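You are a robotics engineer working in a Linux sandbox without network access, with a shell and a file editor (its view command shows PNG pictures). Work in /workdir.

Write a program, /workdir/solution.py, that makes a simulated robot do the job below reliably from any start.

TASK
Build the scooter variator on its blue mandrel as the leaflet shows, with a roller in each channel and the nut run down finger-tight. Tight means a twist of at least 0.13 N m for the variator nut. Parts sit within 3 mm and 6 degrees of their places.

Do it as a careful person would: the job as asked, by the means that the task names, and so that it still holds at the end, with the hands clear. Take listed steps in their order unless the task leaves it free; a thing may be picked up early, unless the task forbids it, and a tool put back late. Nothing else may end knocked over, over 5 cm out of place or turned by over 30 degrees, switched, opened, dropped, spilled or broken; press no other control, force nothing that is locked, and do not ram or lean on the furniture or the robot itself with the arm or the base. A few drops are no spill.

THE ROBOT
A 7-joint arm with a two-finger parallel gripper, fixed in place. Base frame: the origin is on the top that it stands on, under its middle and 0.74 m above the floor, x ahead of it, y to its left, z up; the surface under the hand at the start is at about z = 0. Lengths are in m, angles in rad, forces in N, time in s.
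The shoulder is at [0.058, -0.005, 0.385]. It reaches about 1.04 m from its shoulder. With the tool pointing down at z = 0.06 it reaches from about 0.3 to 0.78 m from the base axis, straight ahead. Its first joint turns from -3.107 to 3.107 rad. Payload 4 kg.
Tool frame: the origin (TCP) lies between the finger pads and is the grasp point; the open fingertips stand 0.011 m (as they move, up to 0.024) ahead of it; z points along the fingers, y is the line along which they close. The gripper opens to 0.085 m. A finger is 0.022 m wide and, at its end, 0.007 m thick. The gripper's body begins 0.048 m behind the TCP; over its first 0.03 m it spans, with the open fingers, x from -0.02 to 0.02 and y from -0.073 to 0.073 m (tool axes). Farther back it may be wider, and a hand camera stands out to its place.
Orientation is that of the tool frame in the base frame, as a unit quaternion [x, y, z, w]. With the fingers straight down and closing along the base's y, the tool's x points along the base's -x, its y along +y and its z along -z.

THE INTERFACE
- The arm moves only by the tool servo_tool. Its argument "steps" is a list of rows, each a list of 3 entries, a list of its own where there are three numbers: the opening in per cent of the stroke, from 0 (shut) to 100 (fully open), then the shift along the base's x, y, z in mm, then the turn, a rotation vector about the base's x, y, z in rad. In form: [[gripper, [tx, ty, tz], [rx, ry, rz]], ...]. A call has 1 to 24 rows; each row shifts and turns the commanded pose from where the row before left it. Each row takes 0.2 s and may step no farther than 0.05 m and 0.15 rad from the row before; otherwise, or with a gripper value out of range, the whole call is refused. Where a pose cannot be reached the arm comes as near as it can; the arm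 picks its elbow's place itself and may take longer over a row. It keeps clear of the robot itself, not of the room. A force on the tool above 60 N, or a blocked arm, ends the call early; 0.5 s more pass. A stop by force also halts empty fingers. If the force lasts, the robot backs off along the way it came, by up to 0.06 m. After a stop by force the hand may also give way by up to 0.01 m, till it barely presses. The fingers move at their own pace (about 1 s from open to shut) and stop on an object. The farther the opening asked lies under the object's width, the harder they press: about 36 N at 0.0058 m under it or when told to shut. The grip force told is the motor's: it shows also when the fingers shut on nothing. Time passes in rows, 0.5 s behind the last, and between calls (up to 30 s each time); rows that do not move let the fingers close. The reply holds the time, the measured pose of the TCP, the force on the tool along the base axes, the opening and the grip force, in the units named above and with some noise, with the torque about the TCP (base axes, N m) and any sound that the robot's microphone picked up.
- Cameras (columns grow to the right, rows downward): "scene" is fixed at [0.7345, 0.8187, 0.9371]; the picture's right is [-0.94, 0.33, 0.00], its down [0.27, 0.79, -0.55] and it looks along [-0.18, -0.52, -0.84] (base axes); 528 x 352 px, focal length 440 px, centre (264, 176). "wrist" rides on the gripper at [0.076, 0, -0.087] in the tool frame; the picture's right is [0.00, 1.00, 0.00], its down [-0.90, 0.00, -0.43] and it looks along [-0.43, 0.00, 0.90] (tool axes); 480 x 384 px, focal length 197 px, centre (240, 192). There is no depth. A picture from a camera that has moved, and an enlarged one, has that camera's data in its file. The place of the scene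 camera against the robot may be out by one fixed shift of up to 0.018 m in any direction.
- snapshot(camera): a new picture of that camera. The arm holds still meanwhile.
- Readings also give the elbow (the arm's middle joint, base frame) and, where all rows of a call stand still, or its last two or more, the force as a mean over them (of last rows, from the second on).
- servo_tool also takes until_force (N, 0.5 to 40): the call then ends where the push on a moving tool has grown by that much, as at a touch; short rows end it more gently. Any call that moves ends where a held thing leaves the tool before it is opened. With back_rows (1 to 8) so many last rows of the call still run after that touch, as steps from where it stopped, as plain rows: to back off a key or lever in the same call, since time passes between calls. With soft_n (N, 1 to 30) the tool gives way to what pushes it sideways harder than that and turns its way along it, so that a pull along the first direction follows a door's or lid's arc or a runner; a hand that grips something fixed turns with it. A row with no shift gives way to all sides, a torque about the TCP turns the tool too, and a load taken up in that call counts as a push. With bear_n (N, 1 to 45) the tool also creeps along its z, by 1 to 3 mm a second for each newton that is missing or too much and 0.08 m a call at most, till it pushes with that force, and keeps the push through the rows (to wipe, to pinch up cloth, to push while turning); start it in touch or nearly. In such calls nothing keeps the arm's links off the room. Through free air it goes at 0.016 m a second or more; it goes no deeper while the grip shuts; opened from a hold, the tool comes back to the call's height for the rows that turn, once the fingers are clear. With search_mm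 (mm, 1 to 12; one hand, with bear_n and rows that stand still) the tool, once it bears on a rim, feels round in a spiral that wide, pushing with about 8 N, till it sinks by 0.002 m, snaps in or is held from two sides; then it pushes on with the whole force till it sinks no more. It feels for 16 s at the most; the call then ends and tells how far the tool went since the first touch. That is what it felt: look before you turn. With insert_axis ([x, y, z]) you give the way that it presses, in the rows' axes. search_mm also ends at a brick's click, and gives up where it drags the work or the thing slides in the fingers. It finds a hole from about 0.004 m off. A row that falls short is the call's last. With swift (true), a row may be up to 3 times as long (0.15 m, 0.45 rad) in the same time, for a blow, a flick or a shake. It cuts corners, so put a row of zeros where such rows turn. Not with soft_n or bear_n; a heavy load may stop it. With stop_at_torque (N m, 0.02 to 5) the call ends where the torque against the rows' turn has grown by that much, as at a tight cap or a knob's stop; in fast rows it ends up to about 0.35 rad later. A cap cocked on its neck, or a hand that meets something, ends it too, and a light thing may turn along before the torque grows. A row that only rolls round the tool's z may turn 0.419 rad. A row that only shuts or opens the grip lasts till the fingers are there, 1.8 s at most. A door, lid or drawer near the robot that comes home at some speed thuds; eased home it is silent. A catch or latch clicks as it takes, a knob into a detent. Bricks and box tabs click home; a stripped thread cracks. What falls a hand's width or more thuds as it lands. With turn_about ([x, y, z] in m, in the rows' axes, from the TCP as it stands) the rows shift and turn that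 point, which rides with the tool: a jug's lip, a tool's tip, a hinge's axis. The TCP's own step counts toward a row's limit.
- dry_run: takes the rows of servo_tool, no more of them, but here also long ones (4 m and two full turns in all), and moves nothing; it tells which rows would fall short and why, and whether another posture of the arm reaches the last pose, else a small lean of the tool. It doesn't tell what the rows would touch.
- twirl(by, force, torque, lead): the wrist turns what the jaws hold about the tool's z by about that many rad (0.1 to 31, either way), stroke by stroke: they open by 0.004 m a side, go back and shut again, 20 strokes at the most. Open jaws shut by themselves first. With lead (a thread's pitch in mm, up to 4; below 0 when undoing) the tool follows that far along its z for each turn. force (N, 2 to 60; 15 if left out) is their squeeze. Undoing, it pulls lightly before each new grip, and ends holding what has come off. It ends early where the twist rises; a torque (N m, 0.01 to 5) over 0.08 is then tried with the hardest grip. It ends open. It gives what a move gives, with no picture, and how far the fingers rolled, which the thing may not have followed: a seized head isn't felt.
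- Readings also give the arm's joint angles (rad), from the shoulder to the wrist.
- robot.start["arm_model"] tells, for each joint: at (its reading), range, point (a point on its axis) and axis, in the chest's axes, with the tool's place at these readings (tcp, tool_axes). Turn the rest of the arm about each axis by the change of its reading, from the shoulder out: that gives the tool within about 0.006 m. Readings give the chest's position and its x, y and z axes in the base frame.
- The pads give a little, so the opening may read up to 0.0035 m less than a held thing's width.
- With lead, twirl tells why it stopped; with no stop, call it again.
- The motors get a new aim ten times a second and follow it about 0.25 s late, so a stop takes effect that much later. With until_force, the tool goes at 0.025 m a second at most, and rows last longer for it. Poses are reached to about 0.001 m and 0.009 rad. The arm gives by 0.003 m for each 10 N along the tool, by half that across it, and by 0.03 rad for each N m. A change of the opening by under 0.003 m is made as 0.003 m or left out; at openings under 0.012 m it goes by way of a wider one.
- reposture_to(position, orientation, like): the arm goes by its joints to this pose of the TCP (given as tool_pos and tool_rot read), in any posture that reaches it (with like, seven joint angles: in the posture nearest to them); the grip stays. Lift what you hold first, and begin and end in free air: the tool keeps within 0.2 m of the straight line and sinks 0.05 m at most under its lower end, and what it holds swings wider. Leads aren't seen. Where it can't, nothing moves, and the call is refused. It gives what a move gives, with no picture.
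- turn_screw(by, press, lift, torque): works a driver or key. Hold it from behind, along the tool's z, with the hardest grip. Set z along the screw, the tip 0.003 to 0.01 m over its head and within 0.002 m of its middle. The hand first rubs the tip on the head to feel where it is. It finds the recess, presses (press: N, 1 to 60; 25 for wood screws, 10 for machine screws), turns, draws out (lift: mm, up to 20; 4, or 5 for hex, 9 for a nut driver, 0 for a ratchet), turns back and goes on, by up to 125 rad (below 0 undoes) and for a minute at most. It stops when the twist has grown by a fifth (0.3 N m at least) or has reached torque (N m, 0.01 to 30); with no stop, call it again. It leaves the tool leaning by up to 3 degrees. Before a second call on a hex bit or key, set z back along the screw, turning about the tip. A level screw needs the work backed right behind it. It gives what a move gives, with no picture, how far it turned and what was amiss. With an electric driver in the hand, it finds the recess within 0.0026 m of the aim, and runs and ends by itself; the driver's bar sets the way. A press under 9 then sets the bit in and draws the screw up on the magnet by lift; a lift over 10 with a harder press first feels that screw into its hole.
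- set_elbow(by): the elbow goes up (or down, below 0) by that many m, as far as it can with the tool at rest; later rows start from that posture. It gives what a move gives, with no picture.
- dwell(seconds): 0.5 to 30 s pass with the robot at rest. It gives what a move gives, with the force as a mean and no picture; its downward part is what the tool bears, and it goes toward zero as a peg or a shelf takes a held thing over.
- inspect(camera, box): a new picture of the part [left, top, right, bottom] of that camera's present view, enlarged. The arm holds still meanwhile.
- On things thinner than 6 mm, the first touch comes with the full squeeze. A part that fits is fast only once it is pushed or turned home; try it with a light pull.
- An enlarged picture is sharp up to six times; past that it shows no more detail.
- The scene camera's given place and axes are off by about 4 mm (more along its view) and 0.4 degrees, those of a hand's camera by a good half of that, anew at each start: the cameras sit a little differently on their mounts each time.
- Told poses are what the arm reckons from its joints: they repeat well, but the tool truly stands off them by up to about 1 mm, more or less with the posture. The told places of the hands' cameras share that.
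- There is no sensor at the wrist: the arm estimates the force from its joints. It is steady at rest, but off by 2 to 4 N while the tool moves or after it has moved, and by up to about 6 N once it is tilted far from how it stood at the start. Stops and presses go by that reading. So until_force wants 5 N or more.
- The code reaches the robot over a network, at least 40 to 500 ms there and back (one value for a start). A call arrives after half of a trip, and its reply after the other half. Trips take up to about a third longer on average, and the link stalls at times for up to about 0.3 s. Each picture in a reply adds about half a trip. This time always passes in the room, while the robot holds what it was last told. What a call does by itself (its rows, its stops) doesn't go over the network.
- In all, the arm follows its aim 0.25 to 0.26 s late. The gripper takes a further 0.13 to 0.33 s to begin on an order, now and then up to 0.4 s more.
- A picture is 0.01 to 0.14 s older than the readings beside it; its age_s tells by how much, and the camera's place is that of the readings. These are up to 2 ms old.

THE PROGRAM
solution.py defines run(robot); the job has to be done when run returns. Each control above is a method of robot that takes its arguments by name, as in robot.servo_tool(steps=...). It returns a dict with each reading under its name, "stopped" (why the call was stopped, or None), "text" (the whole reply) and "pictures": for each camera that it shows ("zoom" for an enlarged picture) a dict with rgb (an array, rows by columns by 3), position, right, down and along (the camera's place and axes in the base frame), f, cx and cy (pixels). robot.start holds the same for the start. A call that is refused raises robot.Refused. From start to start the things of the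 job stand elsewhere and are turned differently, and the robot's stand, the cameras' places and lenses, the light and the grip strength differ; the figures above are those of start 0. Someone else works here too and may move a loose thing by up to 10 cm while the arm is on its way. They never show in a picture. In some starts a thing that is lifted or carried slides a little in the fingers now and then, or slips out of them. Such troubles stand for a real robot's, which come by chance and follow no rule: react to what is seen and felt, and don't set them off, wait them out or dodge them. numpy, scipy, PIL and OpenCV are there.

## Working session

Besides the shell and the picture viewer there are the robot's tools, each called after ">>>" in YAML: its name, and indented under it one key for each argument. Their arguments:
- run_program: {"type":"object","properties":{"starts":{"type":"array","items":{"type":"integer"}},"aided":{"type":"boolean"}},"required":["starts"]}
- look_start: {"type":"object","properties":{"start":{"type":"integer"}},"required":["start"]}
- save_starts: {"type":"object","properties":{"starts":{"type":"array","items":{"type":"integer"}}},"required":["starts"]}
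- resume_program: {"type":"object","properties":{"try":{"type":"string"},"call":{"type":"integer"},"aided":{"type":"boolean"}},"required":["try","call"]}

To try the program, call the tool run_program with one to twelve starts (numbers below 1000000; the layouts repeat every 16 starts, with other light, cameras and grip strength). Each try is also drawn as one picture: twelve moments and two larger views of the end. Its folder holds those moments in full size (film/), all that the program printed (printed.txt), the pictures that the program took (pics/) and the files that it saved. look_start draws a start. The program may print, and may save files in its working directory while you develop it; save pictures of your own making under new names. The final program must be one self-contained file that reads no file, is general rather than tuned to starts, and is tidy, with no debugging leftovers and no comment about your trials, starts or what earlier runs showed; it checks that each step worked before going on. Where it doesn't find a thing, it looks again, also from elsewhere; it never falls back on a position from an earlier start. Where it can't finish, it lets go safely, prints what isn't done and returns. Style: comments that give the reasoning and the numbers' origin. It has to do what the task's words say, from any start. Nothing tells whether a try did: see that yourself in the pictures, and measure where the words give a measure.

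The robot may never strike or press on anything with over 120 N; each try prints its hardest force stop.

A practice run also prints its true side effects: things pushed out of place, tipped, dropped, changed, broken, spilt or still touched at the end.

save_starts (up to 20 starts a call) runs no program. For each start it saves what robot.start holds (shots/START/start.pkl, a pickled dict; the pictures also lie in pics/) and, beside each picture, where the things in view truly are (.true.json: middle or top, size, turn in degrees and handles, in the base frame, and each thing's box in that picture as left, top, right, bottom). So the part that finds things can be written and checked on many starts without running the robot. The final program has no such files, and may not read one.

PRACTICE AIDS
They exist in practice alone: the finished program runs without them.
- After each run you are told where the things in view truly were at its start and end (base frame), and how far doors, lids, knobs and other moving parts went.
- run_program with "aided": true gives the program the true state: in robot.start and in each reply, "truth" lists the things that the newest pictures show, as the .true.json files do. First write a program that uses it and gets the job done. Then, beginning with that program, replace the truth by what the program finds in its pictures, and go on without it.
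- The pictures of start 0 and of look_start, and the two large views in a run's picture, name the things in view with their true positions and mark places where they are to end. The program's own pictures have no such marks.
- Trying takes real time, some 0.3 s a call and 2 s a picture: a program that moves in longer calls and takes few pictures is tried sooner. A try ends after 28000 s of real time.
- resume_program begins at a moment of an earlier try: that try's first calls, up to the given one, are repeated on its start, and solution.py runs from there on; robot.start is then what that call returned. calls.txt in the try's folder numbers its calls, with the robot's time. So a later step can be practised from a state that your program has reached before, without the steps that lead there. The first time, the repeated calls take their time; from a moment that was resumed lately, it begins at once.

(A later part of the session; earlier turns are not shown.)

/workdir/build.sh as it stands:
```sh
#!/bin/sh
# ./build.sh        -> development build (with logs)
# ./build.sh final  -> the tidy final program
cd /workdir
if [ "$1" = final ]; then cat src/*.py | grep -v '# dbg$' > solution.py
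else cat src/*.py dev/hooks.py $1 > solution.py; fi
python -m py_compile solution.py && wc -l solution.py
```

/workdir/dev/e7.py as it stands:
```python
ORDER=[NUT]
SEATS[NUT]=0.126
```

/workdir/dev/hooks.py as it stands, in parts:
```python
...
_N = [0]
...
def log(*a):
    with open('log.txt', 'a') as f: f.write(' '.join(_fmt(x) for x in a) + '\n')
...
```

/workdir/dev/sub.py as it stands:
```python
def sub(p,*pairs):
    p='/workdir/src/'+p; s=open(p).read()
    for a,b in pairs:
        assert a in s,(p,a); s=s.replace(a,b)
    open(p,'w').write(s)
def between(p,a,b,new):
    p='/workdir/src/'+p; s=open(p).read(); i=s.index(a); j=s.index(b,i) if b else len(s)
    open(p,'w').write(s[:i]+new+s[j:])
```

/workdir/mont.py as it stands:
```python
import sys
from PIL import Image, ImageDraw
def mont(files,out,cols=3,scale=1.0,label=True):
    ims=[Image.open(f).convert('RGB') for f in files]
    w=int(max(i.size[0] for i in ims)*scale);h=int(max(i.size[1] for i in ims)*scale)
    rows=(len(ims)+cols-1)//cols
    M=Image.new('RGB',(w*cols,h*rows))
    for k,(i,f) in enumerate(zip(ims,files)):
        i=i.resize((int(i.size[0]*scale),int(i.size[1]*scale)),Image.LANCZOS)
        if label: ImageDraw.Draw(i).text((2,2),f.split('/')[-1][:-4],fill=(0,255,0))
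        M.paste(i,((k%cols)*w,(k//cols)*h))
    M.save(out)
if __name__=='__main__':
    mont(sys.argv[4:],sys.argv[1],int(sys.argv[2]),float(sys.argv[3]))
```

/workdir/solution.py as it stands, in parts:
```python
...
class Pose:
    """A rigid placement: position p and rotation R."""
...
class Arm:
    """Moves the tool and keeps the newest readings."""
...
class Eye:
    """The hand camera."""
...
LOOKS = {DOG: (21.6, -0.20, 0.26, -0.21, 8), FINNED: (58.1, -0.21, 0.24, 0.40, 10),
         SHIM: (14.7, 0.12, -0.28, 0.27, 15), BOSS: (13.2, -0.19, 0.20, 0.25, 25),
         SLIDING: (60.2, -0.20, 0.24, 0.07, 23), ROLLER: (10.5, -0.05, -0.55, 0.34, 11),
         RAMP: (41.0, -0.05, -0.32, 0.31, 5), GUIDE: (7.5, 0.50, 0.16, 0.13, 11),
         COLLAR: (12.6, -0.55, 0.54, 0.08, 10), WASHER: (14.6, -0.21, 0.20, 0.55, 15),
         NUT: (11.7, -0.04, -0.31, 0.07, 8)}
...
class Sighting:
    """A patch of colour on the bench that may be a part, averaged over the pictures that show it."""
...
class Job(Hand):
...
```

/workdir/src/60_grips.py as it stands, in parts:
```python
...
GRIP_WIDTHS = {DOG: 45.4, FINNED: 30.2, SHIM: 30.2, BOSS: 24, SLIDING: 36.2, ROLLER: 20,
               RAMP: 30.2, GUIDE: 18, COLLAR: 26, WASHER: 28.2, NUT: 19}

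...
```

```bash
cd /workdir && cut -c1-190 runs/016_start1/log.txt | head -90; grep -E "closed|grip|hover" runs/016_start3/log.txt | cut -c1-150; python mont.py pics/a.png 3 1 runs/016_start1/d01[2-5]*.jpg runs/016_start3/d01[2-4]*.jpg
```

```text
  go t 7.9 miss [-0.36 0.08 0.10] 0.234 j [0.67 0.08 0.04 1.8 -0.00 1.1 0.01] z 0.419 
  d001_mandrel_mandrel 0.93 at [629.8 215.2 72.8] 3
  go t 14.5 miss [0.21 -0.24 -0.00] 0.34 j [-0.76 -0.13 0.00 1.9 -0.00 1.4 0.01] z 0.433 
  go t 18.3 miss [-0.29 0.41 -0.10] 0.259 j [-0.20 -0.13 -0.00 1.9 0.00 1.4 0.0] z 0.433 
  go t 22.2 miss [-0.08 0.36 -0.40] 0.401 j [0.33 -0.13 -0.03 1.9 0.00 1.4 0.0] z 0.433 
  go t 26 miss [-0.18 0.12 0.10] 0.272 j [0.89 -0.13 -0.03 1.9 -0.00 1.4 0.01] z 0.433 
  go t 29.8 miss [-0.41 0.18 -0.30] 0.183 j [1.5 -0.13 -0.01 1.9 -0.00 1.4 0.01] z 0.433 
  go t 33.3 miss [0.13 0.29 -0.22] 0.153 j [1.1 0.10 -0.00 1.7 0.0 1.1 0.00] z 0.421 
  go t 36.8 miss [0.00 -0.51 -0.02] 0.449 j [0.76 0.10 0.03 1.7 -0.01 1.1 0.02] z 0.421 
  go t 40.4 miss [0.11 -0.97 -0.32] 0.242 j [0.40 0.10 0.05 1.7 -0.01 1.1 0.01] z 0.421 
  go t 43.7 miss [-0.36 -0.21 0.18] 0.261 j [0.07 0.10 0.10 1.7 -0.01 1.2 0.01] z 0.421 
  go t 47.1 miss [-0.65 -0.56 -0.42] 0.166 j [-0.32 0.10 0.11 1.7 -0.01 1.1 0.02] z 0.421 
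  go t 50.3 miss [0.41 0.47 -0.27] 0.244 j [-0.24 0.33 -0.01 1.5 -0.00 1.0 0.01] z 0.414 
  go t 53.5 miss [-0.38 -0.12 -0.47] 0.184 j [0.06 0.33 -0.01 1.5 0.0 1.0 0.00] z 0.414 
  go t 56.8 miss [0.35 0.52 0.23] 0.23 j [0.35 0.33 -0.01 1.5 0.01 1.0 -0.00] z 0.414 
  go t 60.7 miss [0.68 -1.3 -0.57] 0.208 j [0.64 0.33 -0.02 1.5 0.00 1.0 0.01] z 0.414 
  go t 63.8 miss [0.27 -0.18 0.63] 0.161 j [0.94 0.32 -0.02 1.5 0.01 1.0 -0.01] z 0.414 
  go t 70.3 miss [0.03 -0.14 -0.12] 0.0665 j [0.36 0.57 0.01 1.8 -0.02 0.34 0.02] z 0.233 
  d002_calib_mandrel 0.942 at [630.5 216.2 73.7] 
  go t 77.5 miss [0.40 0.08 0.08] 0.259 j [0.07 0.73 -0.05 1.2 -0.43 1.2 1.6] z 0.313 
  d003_calib_mandrel 0.942 at [630.8 213.4 73.8] 
  go t 82.1 miss [-0.48 0.97 0.32] 0.208 j [0.38 0.77 -0.05 1.3 0.04 1.1 2.4] z 0.239 
  d004_calib_mandrel 0.912 at [633.2 213.5 74.4] 
  go t 86.6 miss [-0.15 0.43 0.30] 0.124 j [0.40 0.85 0.02 1.1 -0.01 1.2 1.7] z 0.23 
  go t 88 miss [-0.05 -0.07 -0.04] 0.124 j [0.39 0.90 0.01 1.2 -0.01 1.1 1.7] z 0.185 
  d005_calib_mandrel 0.915 at [632.0 214.0 74.5] 
  go t 90.7 miss [0.10 -0.40 0.30] 0 j [0.39 0.85 0.00 1.1 -0.00 1.2 1.7] z 0.23 
  go t 96.8 miss [-0.24 0.30 0.55] 0.23 j [0.36 1.1 0.02 0.41 -0.02 1.7 0.01] z 0.302 
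  d006_calib_mandrel 0.906 at [630.6 216.2 75.4] 
  go t 104 miss [-0.25 0.80 0.50] 0.115 j [0.34 0.85 0.03 1.1 -0.02 1.2 -1.7] z 0.23 
  go t 106 miss [0.55 -0.50 -0.04] 0.00123 j [0.34 0.90 0.03 1.2 -0.03 1.1 -1.7] z 0.185 
  d007_calib_mandrel 0.892 at [633.4 216.8 74.1] 
  go t 108 miss [-0.70 -0.30 -0.40] 0.115 j [0.34 0.85 0.04 1.1 -0.03 1.2 -1.7] z 0.23 
  go t 111 miss [-0.06 0.84 0.12] 0.26 j [0.34 0.77 0.05 1.3 -0.04 1.1 -2.4] z 0.239 
  d008_calib_mandrel 0.915 at [634.5 215.8 74.0] 
  go t 116 miss [-0.36 0.57 0.48] 0.358 j [0.63 0.73 0.02 1.2 0.45 1.2 -1.6] z 0.313 
  d009_calib_mandrel 0.942 at [632.6 217.9 73.3] 
  go t 124 miss [0.23 0.34 0.40] 0.382 j [0.35 0.75 -0.02 1.3 0.01 0.88 -0.01] z 0.23 
  go t 126 miss [0.23 -0.66 -0.24] 0.402 j [0.35 0.79 -0.02 1.4 0.01 0.78 -0.00] z 0.196 
  d010_calib_mandrel 0.891 at [631.1 216.1 74.5] 
mount [0.33 -0.56 -1.0] [3.6 3.8 -2.5] mandrel [632.5 215.2 0.12] 45.1 9
sightings [('spacer', 333, 69), ('slide', 349, 132), ('roller', 446, 60), ('roller', 553, -145), ('drive', 176, -463), ('drive', 297, -340), ('drive', 142, -182), ('slide', 544, -51), ('copp
== nut 0 t 126
  go t 130 miss [-0.60 -0.70 0.40] 0 j [0.34 0.74 -0.02 1.4 0.01 0.85 -0.00] z 0.23 
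  go t 133 miss [-0.26 -0.37 0.30] 0.251 j [0.53 0.62 -0.01 1.7 0.01 0.38 -0.01] z 0.23 
  go t 134 miss [0.64 -0.37 0.04] 0.339 j [0.52 0.64 -0.01 1.7 0.01 0.35 0.01] z 0.218 
  d011_find_nut 0.931 at [674.6 361.9 6.2] [('copper shim', np.float64(0.37), np.float64(-3.11)), ('roller', np.float64(0.56), np.float64(51.039))]
  grip cost 0.156 yaw/tilt -88.1 0 open 0.031 turn None r 0.713
  go t 141 miss [-0.80 0.50 -0.20] 0 j [0.52 0.62 -0.01 1.7 0.01 0.38 0.00] z 0.23 
  go t 147 miss [0.30 -0.22 -0.80] 0.248 j [0.54 1.2 0.04 0.42 -0.03 1.5 -1.5] z 0.23 
  go t 149 miss [-0.51 0.41 0.46] 0.149 j [0.54 1.4 0.04 0.49 -0.04 1.3 -1.5] z 0.0734 
  d012_hover_nut 0.927 at [674.4 362.3 6.3] [-0.26 0.36 0.18]
  go t 151 miss [0.65 -0.25 0.47] 0.263 j [0.54 1.4 0.04 0.49 -0.04 1.3 -1.5] z 0.0586 
  lower  miss [-0.15 0.25 -0.93] [-1.3, -1.6, -1.2]
  go t 154 miss [-0.15 0.25 -0.93] 0.263 j [0.54 1.4 0.04 0.48 -0.05 1.2 -1.5] z 0.0286 
  closed 22 for 19 33.6
SETBACK the fingers didn't close on it at [674.0 362.5 27.8]
  go t 160 miss [0.10 -0.20 -0.70] 0.162 j [0.54 1.2 0.05 0.38 -0.05 1.5 -1.5] z 0.192 
== nut 1 t 162
  go t 164 miss [-0.29 0.08 -0.40] 0.115 j [0.54 1.2 0.05 0.42 -0.05 1.5 -1.5] z 0.23 
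  go t 170 miss [0.35 -0.16 -0.10] 0.18 j [0.53 0.62 -0.00 1.7 -0.01 0.37 0.01] z 0.23 
  go t 171 miss [-0.45 0.34 0.34] 0.18 j [0.53 0.64 -0.00 1.7 -0.01 0.34 0.01] z 0.218 
  d013_find_nut 0.931 at [674.1 361.5 6.2] [('copper shim', np.float64(0.37), np.float64(-3.071)), ('roller', np.float64(0.58), np.float64(57.42))]
  grip cost 0.171 yaw/tilt 92 0 open 0.031 turn None r 0.713
  go t 177 miss [0.40 0.40 -0.20] 0.112 j [0.53 0.62 0.01 1.7 -0.00 0.38 0.01] z 0.23 
  go t 183 miss [-0.48 0.00 -0.20] 0.287 j [0.53 1.2 -0.02 0.41 0.02 1.6 1.6] z 0.23 
  go t 185 miss [0.50 0.23 -0.69] 0.263 j [0.52 1.4 -0.03 0.49 0.02 1.3 1.6] z 0.0735 
  d014_hover_nut 0.971 at [674.0 361.3 6.5] [-0.07 -0.16 0.28]
  go t 188 miss [-0.42 -0.21 0.42] 0.155 j [0.53 1.4 -0.02 0.51 0.03 1.3 1.6] z 0.0588 
  lower  miss [0.78 -0.11 0.72] [-2.3, -2.7, 1.5]
  go t 190 miss [0.78 -0.11 0.72] 0.155 j [0.53 1.4 -0.02 0.49 0.03 1.2 1.6] z 0.0288 
  closed 22 for 19 33.5
SETBACK the fingers didn't close on it at [674.6 360.9 29.1]
  go t 197 miss [0.20 0.10 -0.10] 0.115 j [0.52 1.2 -0.04 0.41 0.04 1.5 1.6] z 0.192 
== nut 2 t 199
  go t 201 miss [-0.58 -0.33 0.0] 0.115 j [0.52 1.2 -0.04 0.44 0.04 1.5 1.6] z 0.23 
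  go t 206 miss [0.46 -0.09 0.20] 0.375 j [0.53 0.62 0.01 1.7 -0.01 0.38 0.02] z 0.23 
  go t 208 miss [-0.24 0.21 -0.26] 0.323 j [0.53 0.64 0.01 1.7 -0.02 0.33 0.02] z 0.218 
  d015_find_nut 0.926 at [674.0 361.6 6.2] [('copper shim', np.float64(0.36), np.float64(-4.037)), ('roller', np.float64(0.57), np.float64(54.21))]
  grip cost 0.265 yaw/tilt 32 0 open 0.031 turn None r 0.713
  go t 214 miss [-0.50 -0.60 0.30] 0 j [0.53 0.61 0.01 1.7 -0.02 0.36 0.01] z 0.23 
  go t 218 miss [-0.38 -0.33 -0.70] 0.274 j [0.53 1.2 -0.02 0.42 0.01 1.5 0.56] z 0.23 
  go t 220 miss [0.71 0.59 0.13] 0.256 j [0.53 1.4 -0.02 0.50 0.02 1.3 0.56] z 0.0735 
  d016_hover_nut 0.928 at [673.6 361.4 6.4] [-0.35 -0.20 0.20]
  go t 223 miss [-0.24 -0.21 0.03] 0.363 j [0.53 1.4 -0.02 0.48 0.02 1.3 0.55] z 0.0587 
  lower  miss [-0.54 -0.31 0.23] [1.1, -2.7, -0.7]
  go t 225 miss [-0.54 -0.31 0.23] 0.363 j [0.52 1.4 -0.02 0.49 0.02 1.2 0.55] z 0.0287 
  closed 22 for 19 33.8
SETBACK the fingers didn't close on it at [673.7 361.9 29.3]
  go t 231 miss [-0.30 0.40 0.30] 0.162 j [0.53 1.2 -0.02 0.41 0.02 1.5 0.55] z 0.192 
  grip cost 0.034 yaw/tilt 59.9 0 open 0.031 turn None r 0.561
  d013_hover_nut 0.939 at [535.7 295.4 5.8] [-0.17 -0.96 -0.25]
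  closed 22.1 for 19 38.5
  grip cost 0.0373 yaw/tilt -61.9 0 open 0.031 turn None r 0.56
  d015_hover_nut 0.956 at [535.4 296.2 5.9] [-0.20 -0.19 -0.03]
  closed 22.1 for 19 38.7
  grip cost 0.131 yaw/tilt 118 0 open 0.031 turn None r 0.561
  d017_hover_nut 0.915 at [536.3 296.5 5.6] [0.14 -0.85 -0.30]
  closed 22.1 for 19 38.9
  grip cost 0.138 yaw/tilt -122 0 open 0.031 turn None r 0.561
  d019_hover_nut 0.963 at [536.4 297.0 6.2] [0.29 -0.29 0.19]
  closed 22.1 for 19 39
  grip cost 0.216 yaw/tilt -1.55 0 open 0.031 turn None r 0.56
  d021_hover_nut 0.909 at [534.8 296.6 5.8] [-0.46 -0.57 -0.19]
  closed 22.1 for 19 39.1
  grip cost 3.03 yaw/tilt 58.3 0 open 0.031 turn None r 0.561
  d023_hover_nut 0.939 at [534.9 296.9 5.9] [-0.10 -0.89 -0.10]
  closed 22.1 for 19 38.6
```

View /workdir/pics/a.png

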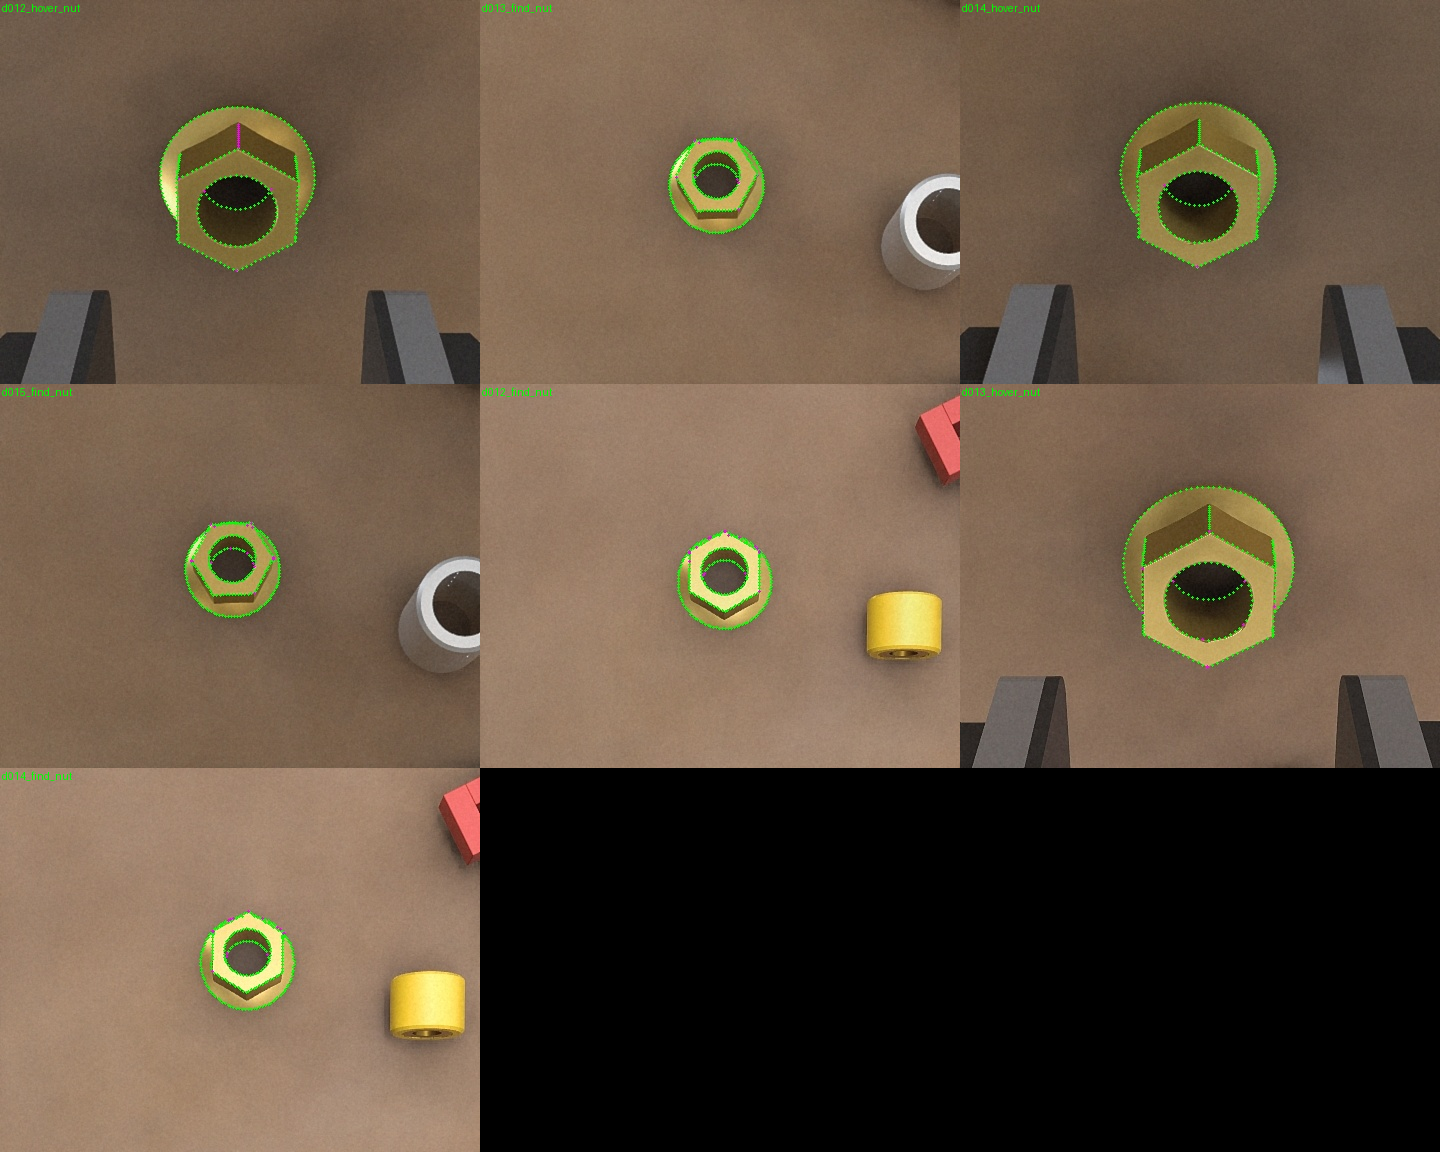

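```bash
cd /workdir && python - <<'E'
import sys; sys.path.insert(0,'dev')
from sub import *
sub('60_grips.py',('NUT: 19}','NUT: 22}'))
E
cat >> dev/hooks.py <<'E'
import pickle as _pk, zlib as _zl, io as _io
_CALLS = [0]
_call0 = Arm.call
def _call(self, control, **a):
    _CALLS[0] += 1
    return _call0(self, control, **a)
Arm.call = _call
_PARTS = {p.name: p for p in LOOKS}
def _plain(p): return (p.p, p.R)
_build0 = Job.build_in
def _build(self, part):
    B = self.bench
    st = dict(calls=_CALLS[0], n=_N[0], opening=self.arm.opening, mandrel=_plain(self.mandrel), built=[(p.name, _plain(w)) for p, w in self.built],
              mount=_plain(self.eye.mount), told=_plain(self.eye.told), raw={k: self.eye.raw[k] for k in ('f', 'cx', 'cy')}, chroma=B.chroma,
              gaps=[g.astype(np.float16) for g in B.gaps], sightings=[s.__dict__ for s in B.sightings])
    open('state_%02d.bin' % len(self.built), 'wb').write(_zl.compress(_pk.dumps(st)))
    log('STATE', len(self.built), 'call', _CALLS[0])
    return _build0(self, part)
Job.build_in = _build
def _resume(path):
    st = _pk.loads(_zl.decompress(open(path, 'rb').read()))
    def eye_init(self, arm):
        self.arm, self.raw, self.told, self.mount = arm, dict(st['raw'], rgb=np.zeros((384, 480, 3))), Pose(*st['told']), Pose(*st['mount'])
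    Eye.__init__ = eye_init
    def bearings(self):
        _CALLS[0] = st['calls']; _N[0] = st['n']
        self.arm.opening, self.mandrel = st['opening'], Pose(*st['mandrel'])
        self.built = [(_PARTS[n], Pose(*w)) for n, w in st['built']]
        B = self.bench; B.chroma = st['chroma']; B.gaps = [g.astype(np.float32) for g in st['gaps']]
        for d in st['sightings']:
            s = Sighting(0, 0, 0); s.__dict__.update(d); B.sightings.append(s)
    Job.get_bearings = bearings
    del ORDER[:len(st['built'])]
E
cat > resume.sh <<'E'
#!/bin/sh
# ./resume.sh RUN INDEX [extra.py] -> dev build that goes on from that state; prints the call number
cd /workdir
cat src/*.py dev/hooks.py $3 > solution.py
printf "_resume('/workdir/runs/%s/state_%02d.bin')\n" $1 $2 >> solution.py
python -m py_compile solution.py && grep "^STATE $2 " runs/$1/log.txt
E
chmod +x resume.sh; ./build.sh dev/e7.py
```

```text
1815 solution.py
```

>>> run_program:
  starts: [3]

```text
start 3: the program ran to its end; ended at 383 s after 127 calls; force stops 0; side effects: none; picture: runs/017_start3/film.png
truly, at the start (base frame, m): starter dog middle [0.382, 0.25, 0.005], turned -105.0 degrees; finned drive face middle [0.655, 0.483, 0.016], turned -158.0 degrees; copper shim middle [0.499, 0.18, 0.015], turned -133.0 degrees; long drive boss middle [0.69, 0.314, 0.018], turned 119.0 degrees; sliding face middle [0.862, 0.308, 0.021], turned -124.0 degrees; roller weight middle [0.55, 0.246, 0.01], turned -59.0 degrees; roller weight middle [0.619, 0.363, 0.01], turned 110.0 degrees; roller weight middle [0.729, 0.206, 0.01], turned 56.0 degrees; roller weight middle [0.445, -0.075, 0.01], turned -4.0 degrees; roller weight middle [0.55, -0.11, 0.01], turned 43.0 degrees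; roller weight middle [0.665, 0.147, 0.01], turned 140.0 degrees; ramp plate middle [0.532, 0.035, 0.009], turned -70.0 degrees; slide guide middle [0.6, 0.261, 0.008], turned -32.0 degrees; slide guide middle [0.54, -0.159, 0.008], turned 150.0 degrees; slide guide middle [0.36, 0.111, 0.008], turned -46.0 degrees; spacer collar middle [0.506, 0.398, 0.006], turned 154.0 degrees
truly, at the end (base frame, m): starter dog middle [0.382, 0.25, 0.005], turned -105.0 degrees; finned drive face middle [0.655, 0.483, 0.016], turned -158.0 degrees; copper shim middle [0.499, 0.18, 0.015], turned -133.0 degrees; long drive boss middle [0.69, 0.314, 0.018], turned 119.0 degrees; sliding face middle [0.862, 0.308, 0.021], turned -124.0 degrees; roller weight middle [0.55, 0.246, 0.01], turned -59.0 degrees; roller weight middle [0.619, 0.363, 0.01], turned 110.0 degrees; roller weight middle [0.729, 0.206, 0.01], turned 56.0 degrees; roller weight middle [0.445, -0.075, 0.01], turned -4.0 degrees; roller weight middle [0.55, -0.11, 0.01], turned 43.0 degrees; roller weight middle [0.665, 0.147, 0.01], turned 140.0 degrees; ramp plate middle [0.532, 0.035, 0.009], turned -70.0 degrees; slide guide middle [0.6, 0.261, 0.008], turned -32.0 degrees; slide guide middle [0.54, -0.159, 0.008], turned 150.0 degrees; slide guide middle [0.36, 0.111, 0.008], turned -46.0 degrees; spacer collar middle [0.506, 0.398, 0.006], turned 154.0 degrees
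The variator is built.
```

```bash
cd /workdir && sed -n '/^STATE/,$p' runs/017_start3/log.txt | cut -c1-330 | head -120
```

```text
STATE 0 call 81
== nut 0 t 125
  go t 130 miss [0.20 0.0 -0.20] 0 j [0.36 0.75 -0.01 1.3 0.00 0.87 0.0] z 0.23 
  go t 134 miss [-0.30 -0.05 0.0] 0.225 j [0.55 0.37 -0.01 2.2 0.02 0.12 -0.01] z 0.23 
  go t 135 miss [-0.40 -0.55 -0.06] 0.309 j [0.56 0.40 0.00 2.2 0.02 0.08 -0.02] z 0.218 
  d012_find_nut 0.922 at [536.3 296.2 6.0] [('copper shim', np.float64(0.39), np.float64(5.421))]
  grip cost 0.034 yaw/tilt 59.8 0 open 0.034 turn None r 0.561
  go t 141 miss [0.50 -0.10 -0.20] 0 j [0.56 0.37 0.0 2.2 0.02 0.12 -0.02] z 0.23 
  go t 146 miss [0.16 0.32 -0.00] 0.338 j [0.54 0.75 -0.02 1.3 0.02 1.1 1.0] z 0.23 
  go t 148 miss [0.76 -0.38 -0.20] 0.265 j [0.53 0.99 -0.03 1.4 0.04 0.74 1.0] z 0.0733 
  d013_hover_nut 0.948 at [535.8 295.5 5.9] [-0.53 -0.63 -0.11]
  go t 150 miss [-0.81 -0.25 0.92] 0.303 j [0.54 1.0 -0.03 1.4 0.04 0.71 1.0] z 0.0582 
  lower  miss [-0.41 -0.15 -0.68] [-0.3, 1.4, -1.4]
  go t 152 miss [-0.41 -0.15 -0.68] 0.362 j [0.54 1.1 -0.03 1.4 0.05 0.64 1.0] z 0.0282 
  closed 22.1 for 22 38.5
  go t 156 miss [0.10 -0.10 -0.20] 0.162 j [0.54 0.98 -0.02 1.4 0.03 0.72 1.0] z 0.0729 
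  go t 158 miss [-0.40 0.0 0.00] 0.229 j [0.54 0.74 -0.03 1.3 0.02 1.1 1.0] z 0.23 
  go t 162 miss [-0.16 -0.44 -0.40] 0.167 j [0.37 0.87 0.01 1.1 0.00 1.2 0.17] z 0.23 
  go t 163 miss [0.54 0.06 0.86] 0.162 j [0.36 0.91 0.01 1.1 0.01 1.1 0.16] z 0.187 
  d014_hand_nut 0.837 at [632.1 216.2 165.9] [-0.77 0.48 -0.11] [0.64 0.01 0.74]
  go t 165 miss [-0.35 0.05 -0.82] 0.128 j [0.37 0.92 0.01 1.1 0.01 1.1 0.16] z 0.18 
  lower stopped in row 4: the force on the tool changed by as much a miss [-0.05 -0.05 19.6] [-0.3, 0.4, -0.5]
  go t 167 miss [0.0 0.0 0.0] 0 j [0.37 0.93 0.01 1.1 0.01 1.1 0.16] z 0.174 
  reached 19.6 over seat; planned 17
  go t 168 miss [-0.30 0.0 0.78] 0 j [0.37 0.91 0.01 1.1 0.01 1.1 0.16] z 0.187 
  d015_hand_nut 0.771 at [631.9 217.3 166.3] [0.26 0.08 -0.72] [-0.32 -2.4 0.09]
  go t 170 miss [0.02 0.58 -0.51] 0.343 j [0.36 0.89 -0.00 1.2 0.01 0.98 0.17] z 0.18 
  lower stopped in row 4: the force on the tool changed by as much a miss [0.22 0.48 20.6] [-0.2, -0.5, -1.1]
  go t 172 miss [0.0 0.0 0.0] 0 j [0.36 0.90 -0.01 1.2 0.01 0.97 0.18] z 0.174 
  reached 20.6 over seat; planned 17
  go t 174 miss [0.20 0.40 0.20] 0.11 j [0.36 0.88 -0.01 1.2 0.01 1.00 0.18] z 0.187 
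  d016_hand_nut 0.796 at [632.3 217.7 164.6] [-0.30 -0.00 0.30] [-0.32 -2.1 -0.31]
  go t 176 miss [-0.20 -0.60 -1.7] 0.284 j [0.35 0.87 -0.01 1.3 0.00 0.93 0.18] z 0.18 
  lower stopped in row 5: the force on the tool changed by as much a miss [-0.20 -0.40 10.3] [0.8, 1.1, 0.1]
  go t 178 miss [0.0 0.0 0.0] 0 j [0.35 0.89 -0.01 1.3 0.00 0.90 0.18] z 0.164 
  reached 10.3 over seat; planned 17
twirl time: 243.8
tool_pos: [0.6317, 0.2152, 0.1632]
tool_rot: [-0.091, 0.995, 0.012, 0.036]
ft_force: [-2.0, -1.0, -2.4]
mean force: [-2.11, -0.82, -2.08]
torque: [0.06, -0.52, 0.26]
width: 0.0332
grip_force: 0.0
joint angles: [0.705, 0.976, 0.716, 1.297, -0.696, 1.037, -2.859]
elbow: [0.3321, 0.2221, 0.6171]
chest position: [0.0001, 0.0, 0.3848]
chest axes: [[1.0, 0.0, 0.0], [0.0, 1.0, 0.0], [0.0, 0.0, 1.0]]
fingers rolled: 16.057
strokes: 6
twirl time: 317.2
tool_pos: [0.6315, 0.2154, 0.1609]
tool_rot: [-0.085, 0.996, 0.007, 0.035]
ft_force: [-0.8, -0.4, -0.5]
mean force: [-0.88, -0.64, -0.64]
torque: [-0.02, -0.16, 0.3]
width: 0.0292
grip_force: 0.1
joint angles: [0.714, 0.984, 0.723, 1.292, -0.691, 1.038, -2.882]
elbow: [0.3308, 0.2261, 0.6141]
chest position: [0.0001, 0.0, 0.3848]
chest axes: [[1.0, 0.0, 0.0], [0.0, 1.0, 0.0], [0.0, 0.0, 1.0]]
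fingers rolled: 15.708
strokes: 6
twirl time: 356.4
tool_pos: [0.6308, 0.2165, 0.1609]
tool_rot: [0.855, -0.518, 0.026, -0.023]
ft_force: [-0.8, 1.8, -1.2]
mean force: [-0.75, 1.86, -1.19]
torque: [-0.34, -0.44, 0.19]
width: 0.0292
grip_force: 0.0
joint angles: [0.515, 0.908, 0.29, 1.276, -0.271, 0.927, -1.272]
elbow: [0.3529, 0.1589, 0.6421]
chest position: [0.0001, 0.0, 0.3848]
chest axes: [[1.0, 0.0, 0.0], [0.0, 1.0, 0.0], [0.0, 0.0, 1.0]]
fingers rolled: 5.166
strokes: 4
stopped: the twist at the wrist rose to the torque asked for
  go t 360 miss [-0.10 -0.30 0.20] 0 j [0.52 0.87 0.30 1.3 -0.26 0.99 -1.3] z 0.192 
  go t 364 miss [0.10 0.60 0.10] 0 j [0.52 0.82 0.31 1.2 -0.25 1.1 -1.3] z 0.23 
  go t 368 miss [-0.42 0.14 -0.40] 0.273 j [0.35 0.39 -0.00 2.4 0.01 -0.23 -0.01] z 0.23 
  go t 370 miss [0.78 0.04 0.42] 0.27 j [0.37 0.46 0.01 2.4 0.00 -0.32 -0.00] z 0.208 
  d017_check_nut 0.954 at [633.3 216.8 135.4] [0.51 0.53 3.0] 59.6
  go t 374 miss [-0.70 -0.50 0.10] 0 j [0.37 0.38 0.01 2.4 0.0 -0.23 -0.00] z 0.23 
  go t 379 miss [-0.10 -0.26 -0.11] 0.277 j [0.26 0.85 0.01 1.0 -0.10 1.3 -1.4] z 0.259 
  d018_check_nut 0.942 at [632.5 216.7 135.0] [-0.21 0.36 2.7] -0.472
  go t 383 miss [-0.30 -0.10 0.60] 0.115 j [0.26 0.81 0.02 0.94 -0.10 1.4 -1.4] z 0.31 
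```

```bash
cd /workdir && python mont.py pics/a.png 3 1 runs/017_start3/d01[3-8]*.jpg
```

```text
(no output)
```

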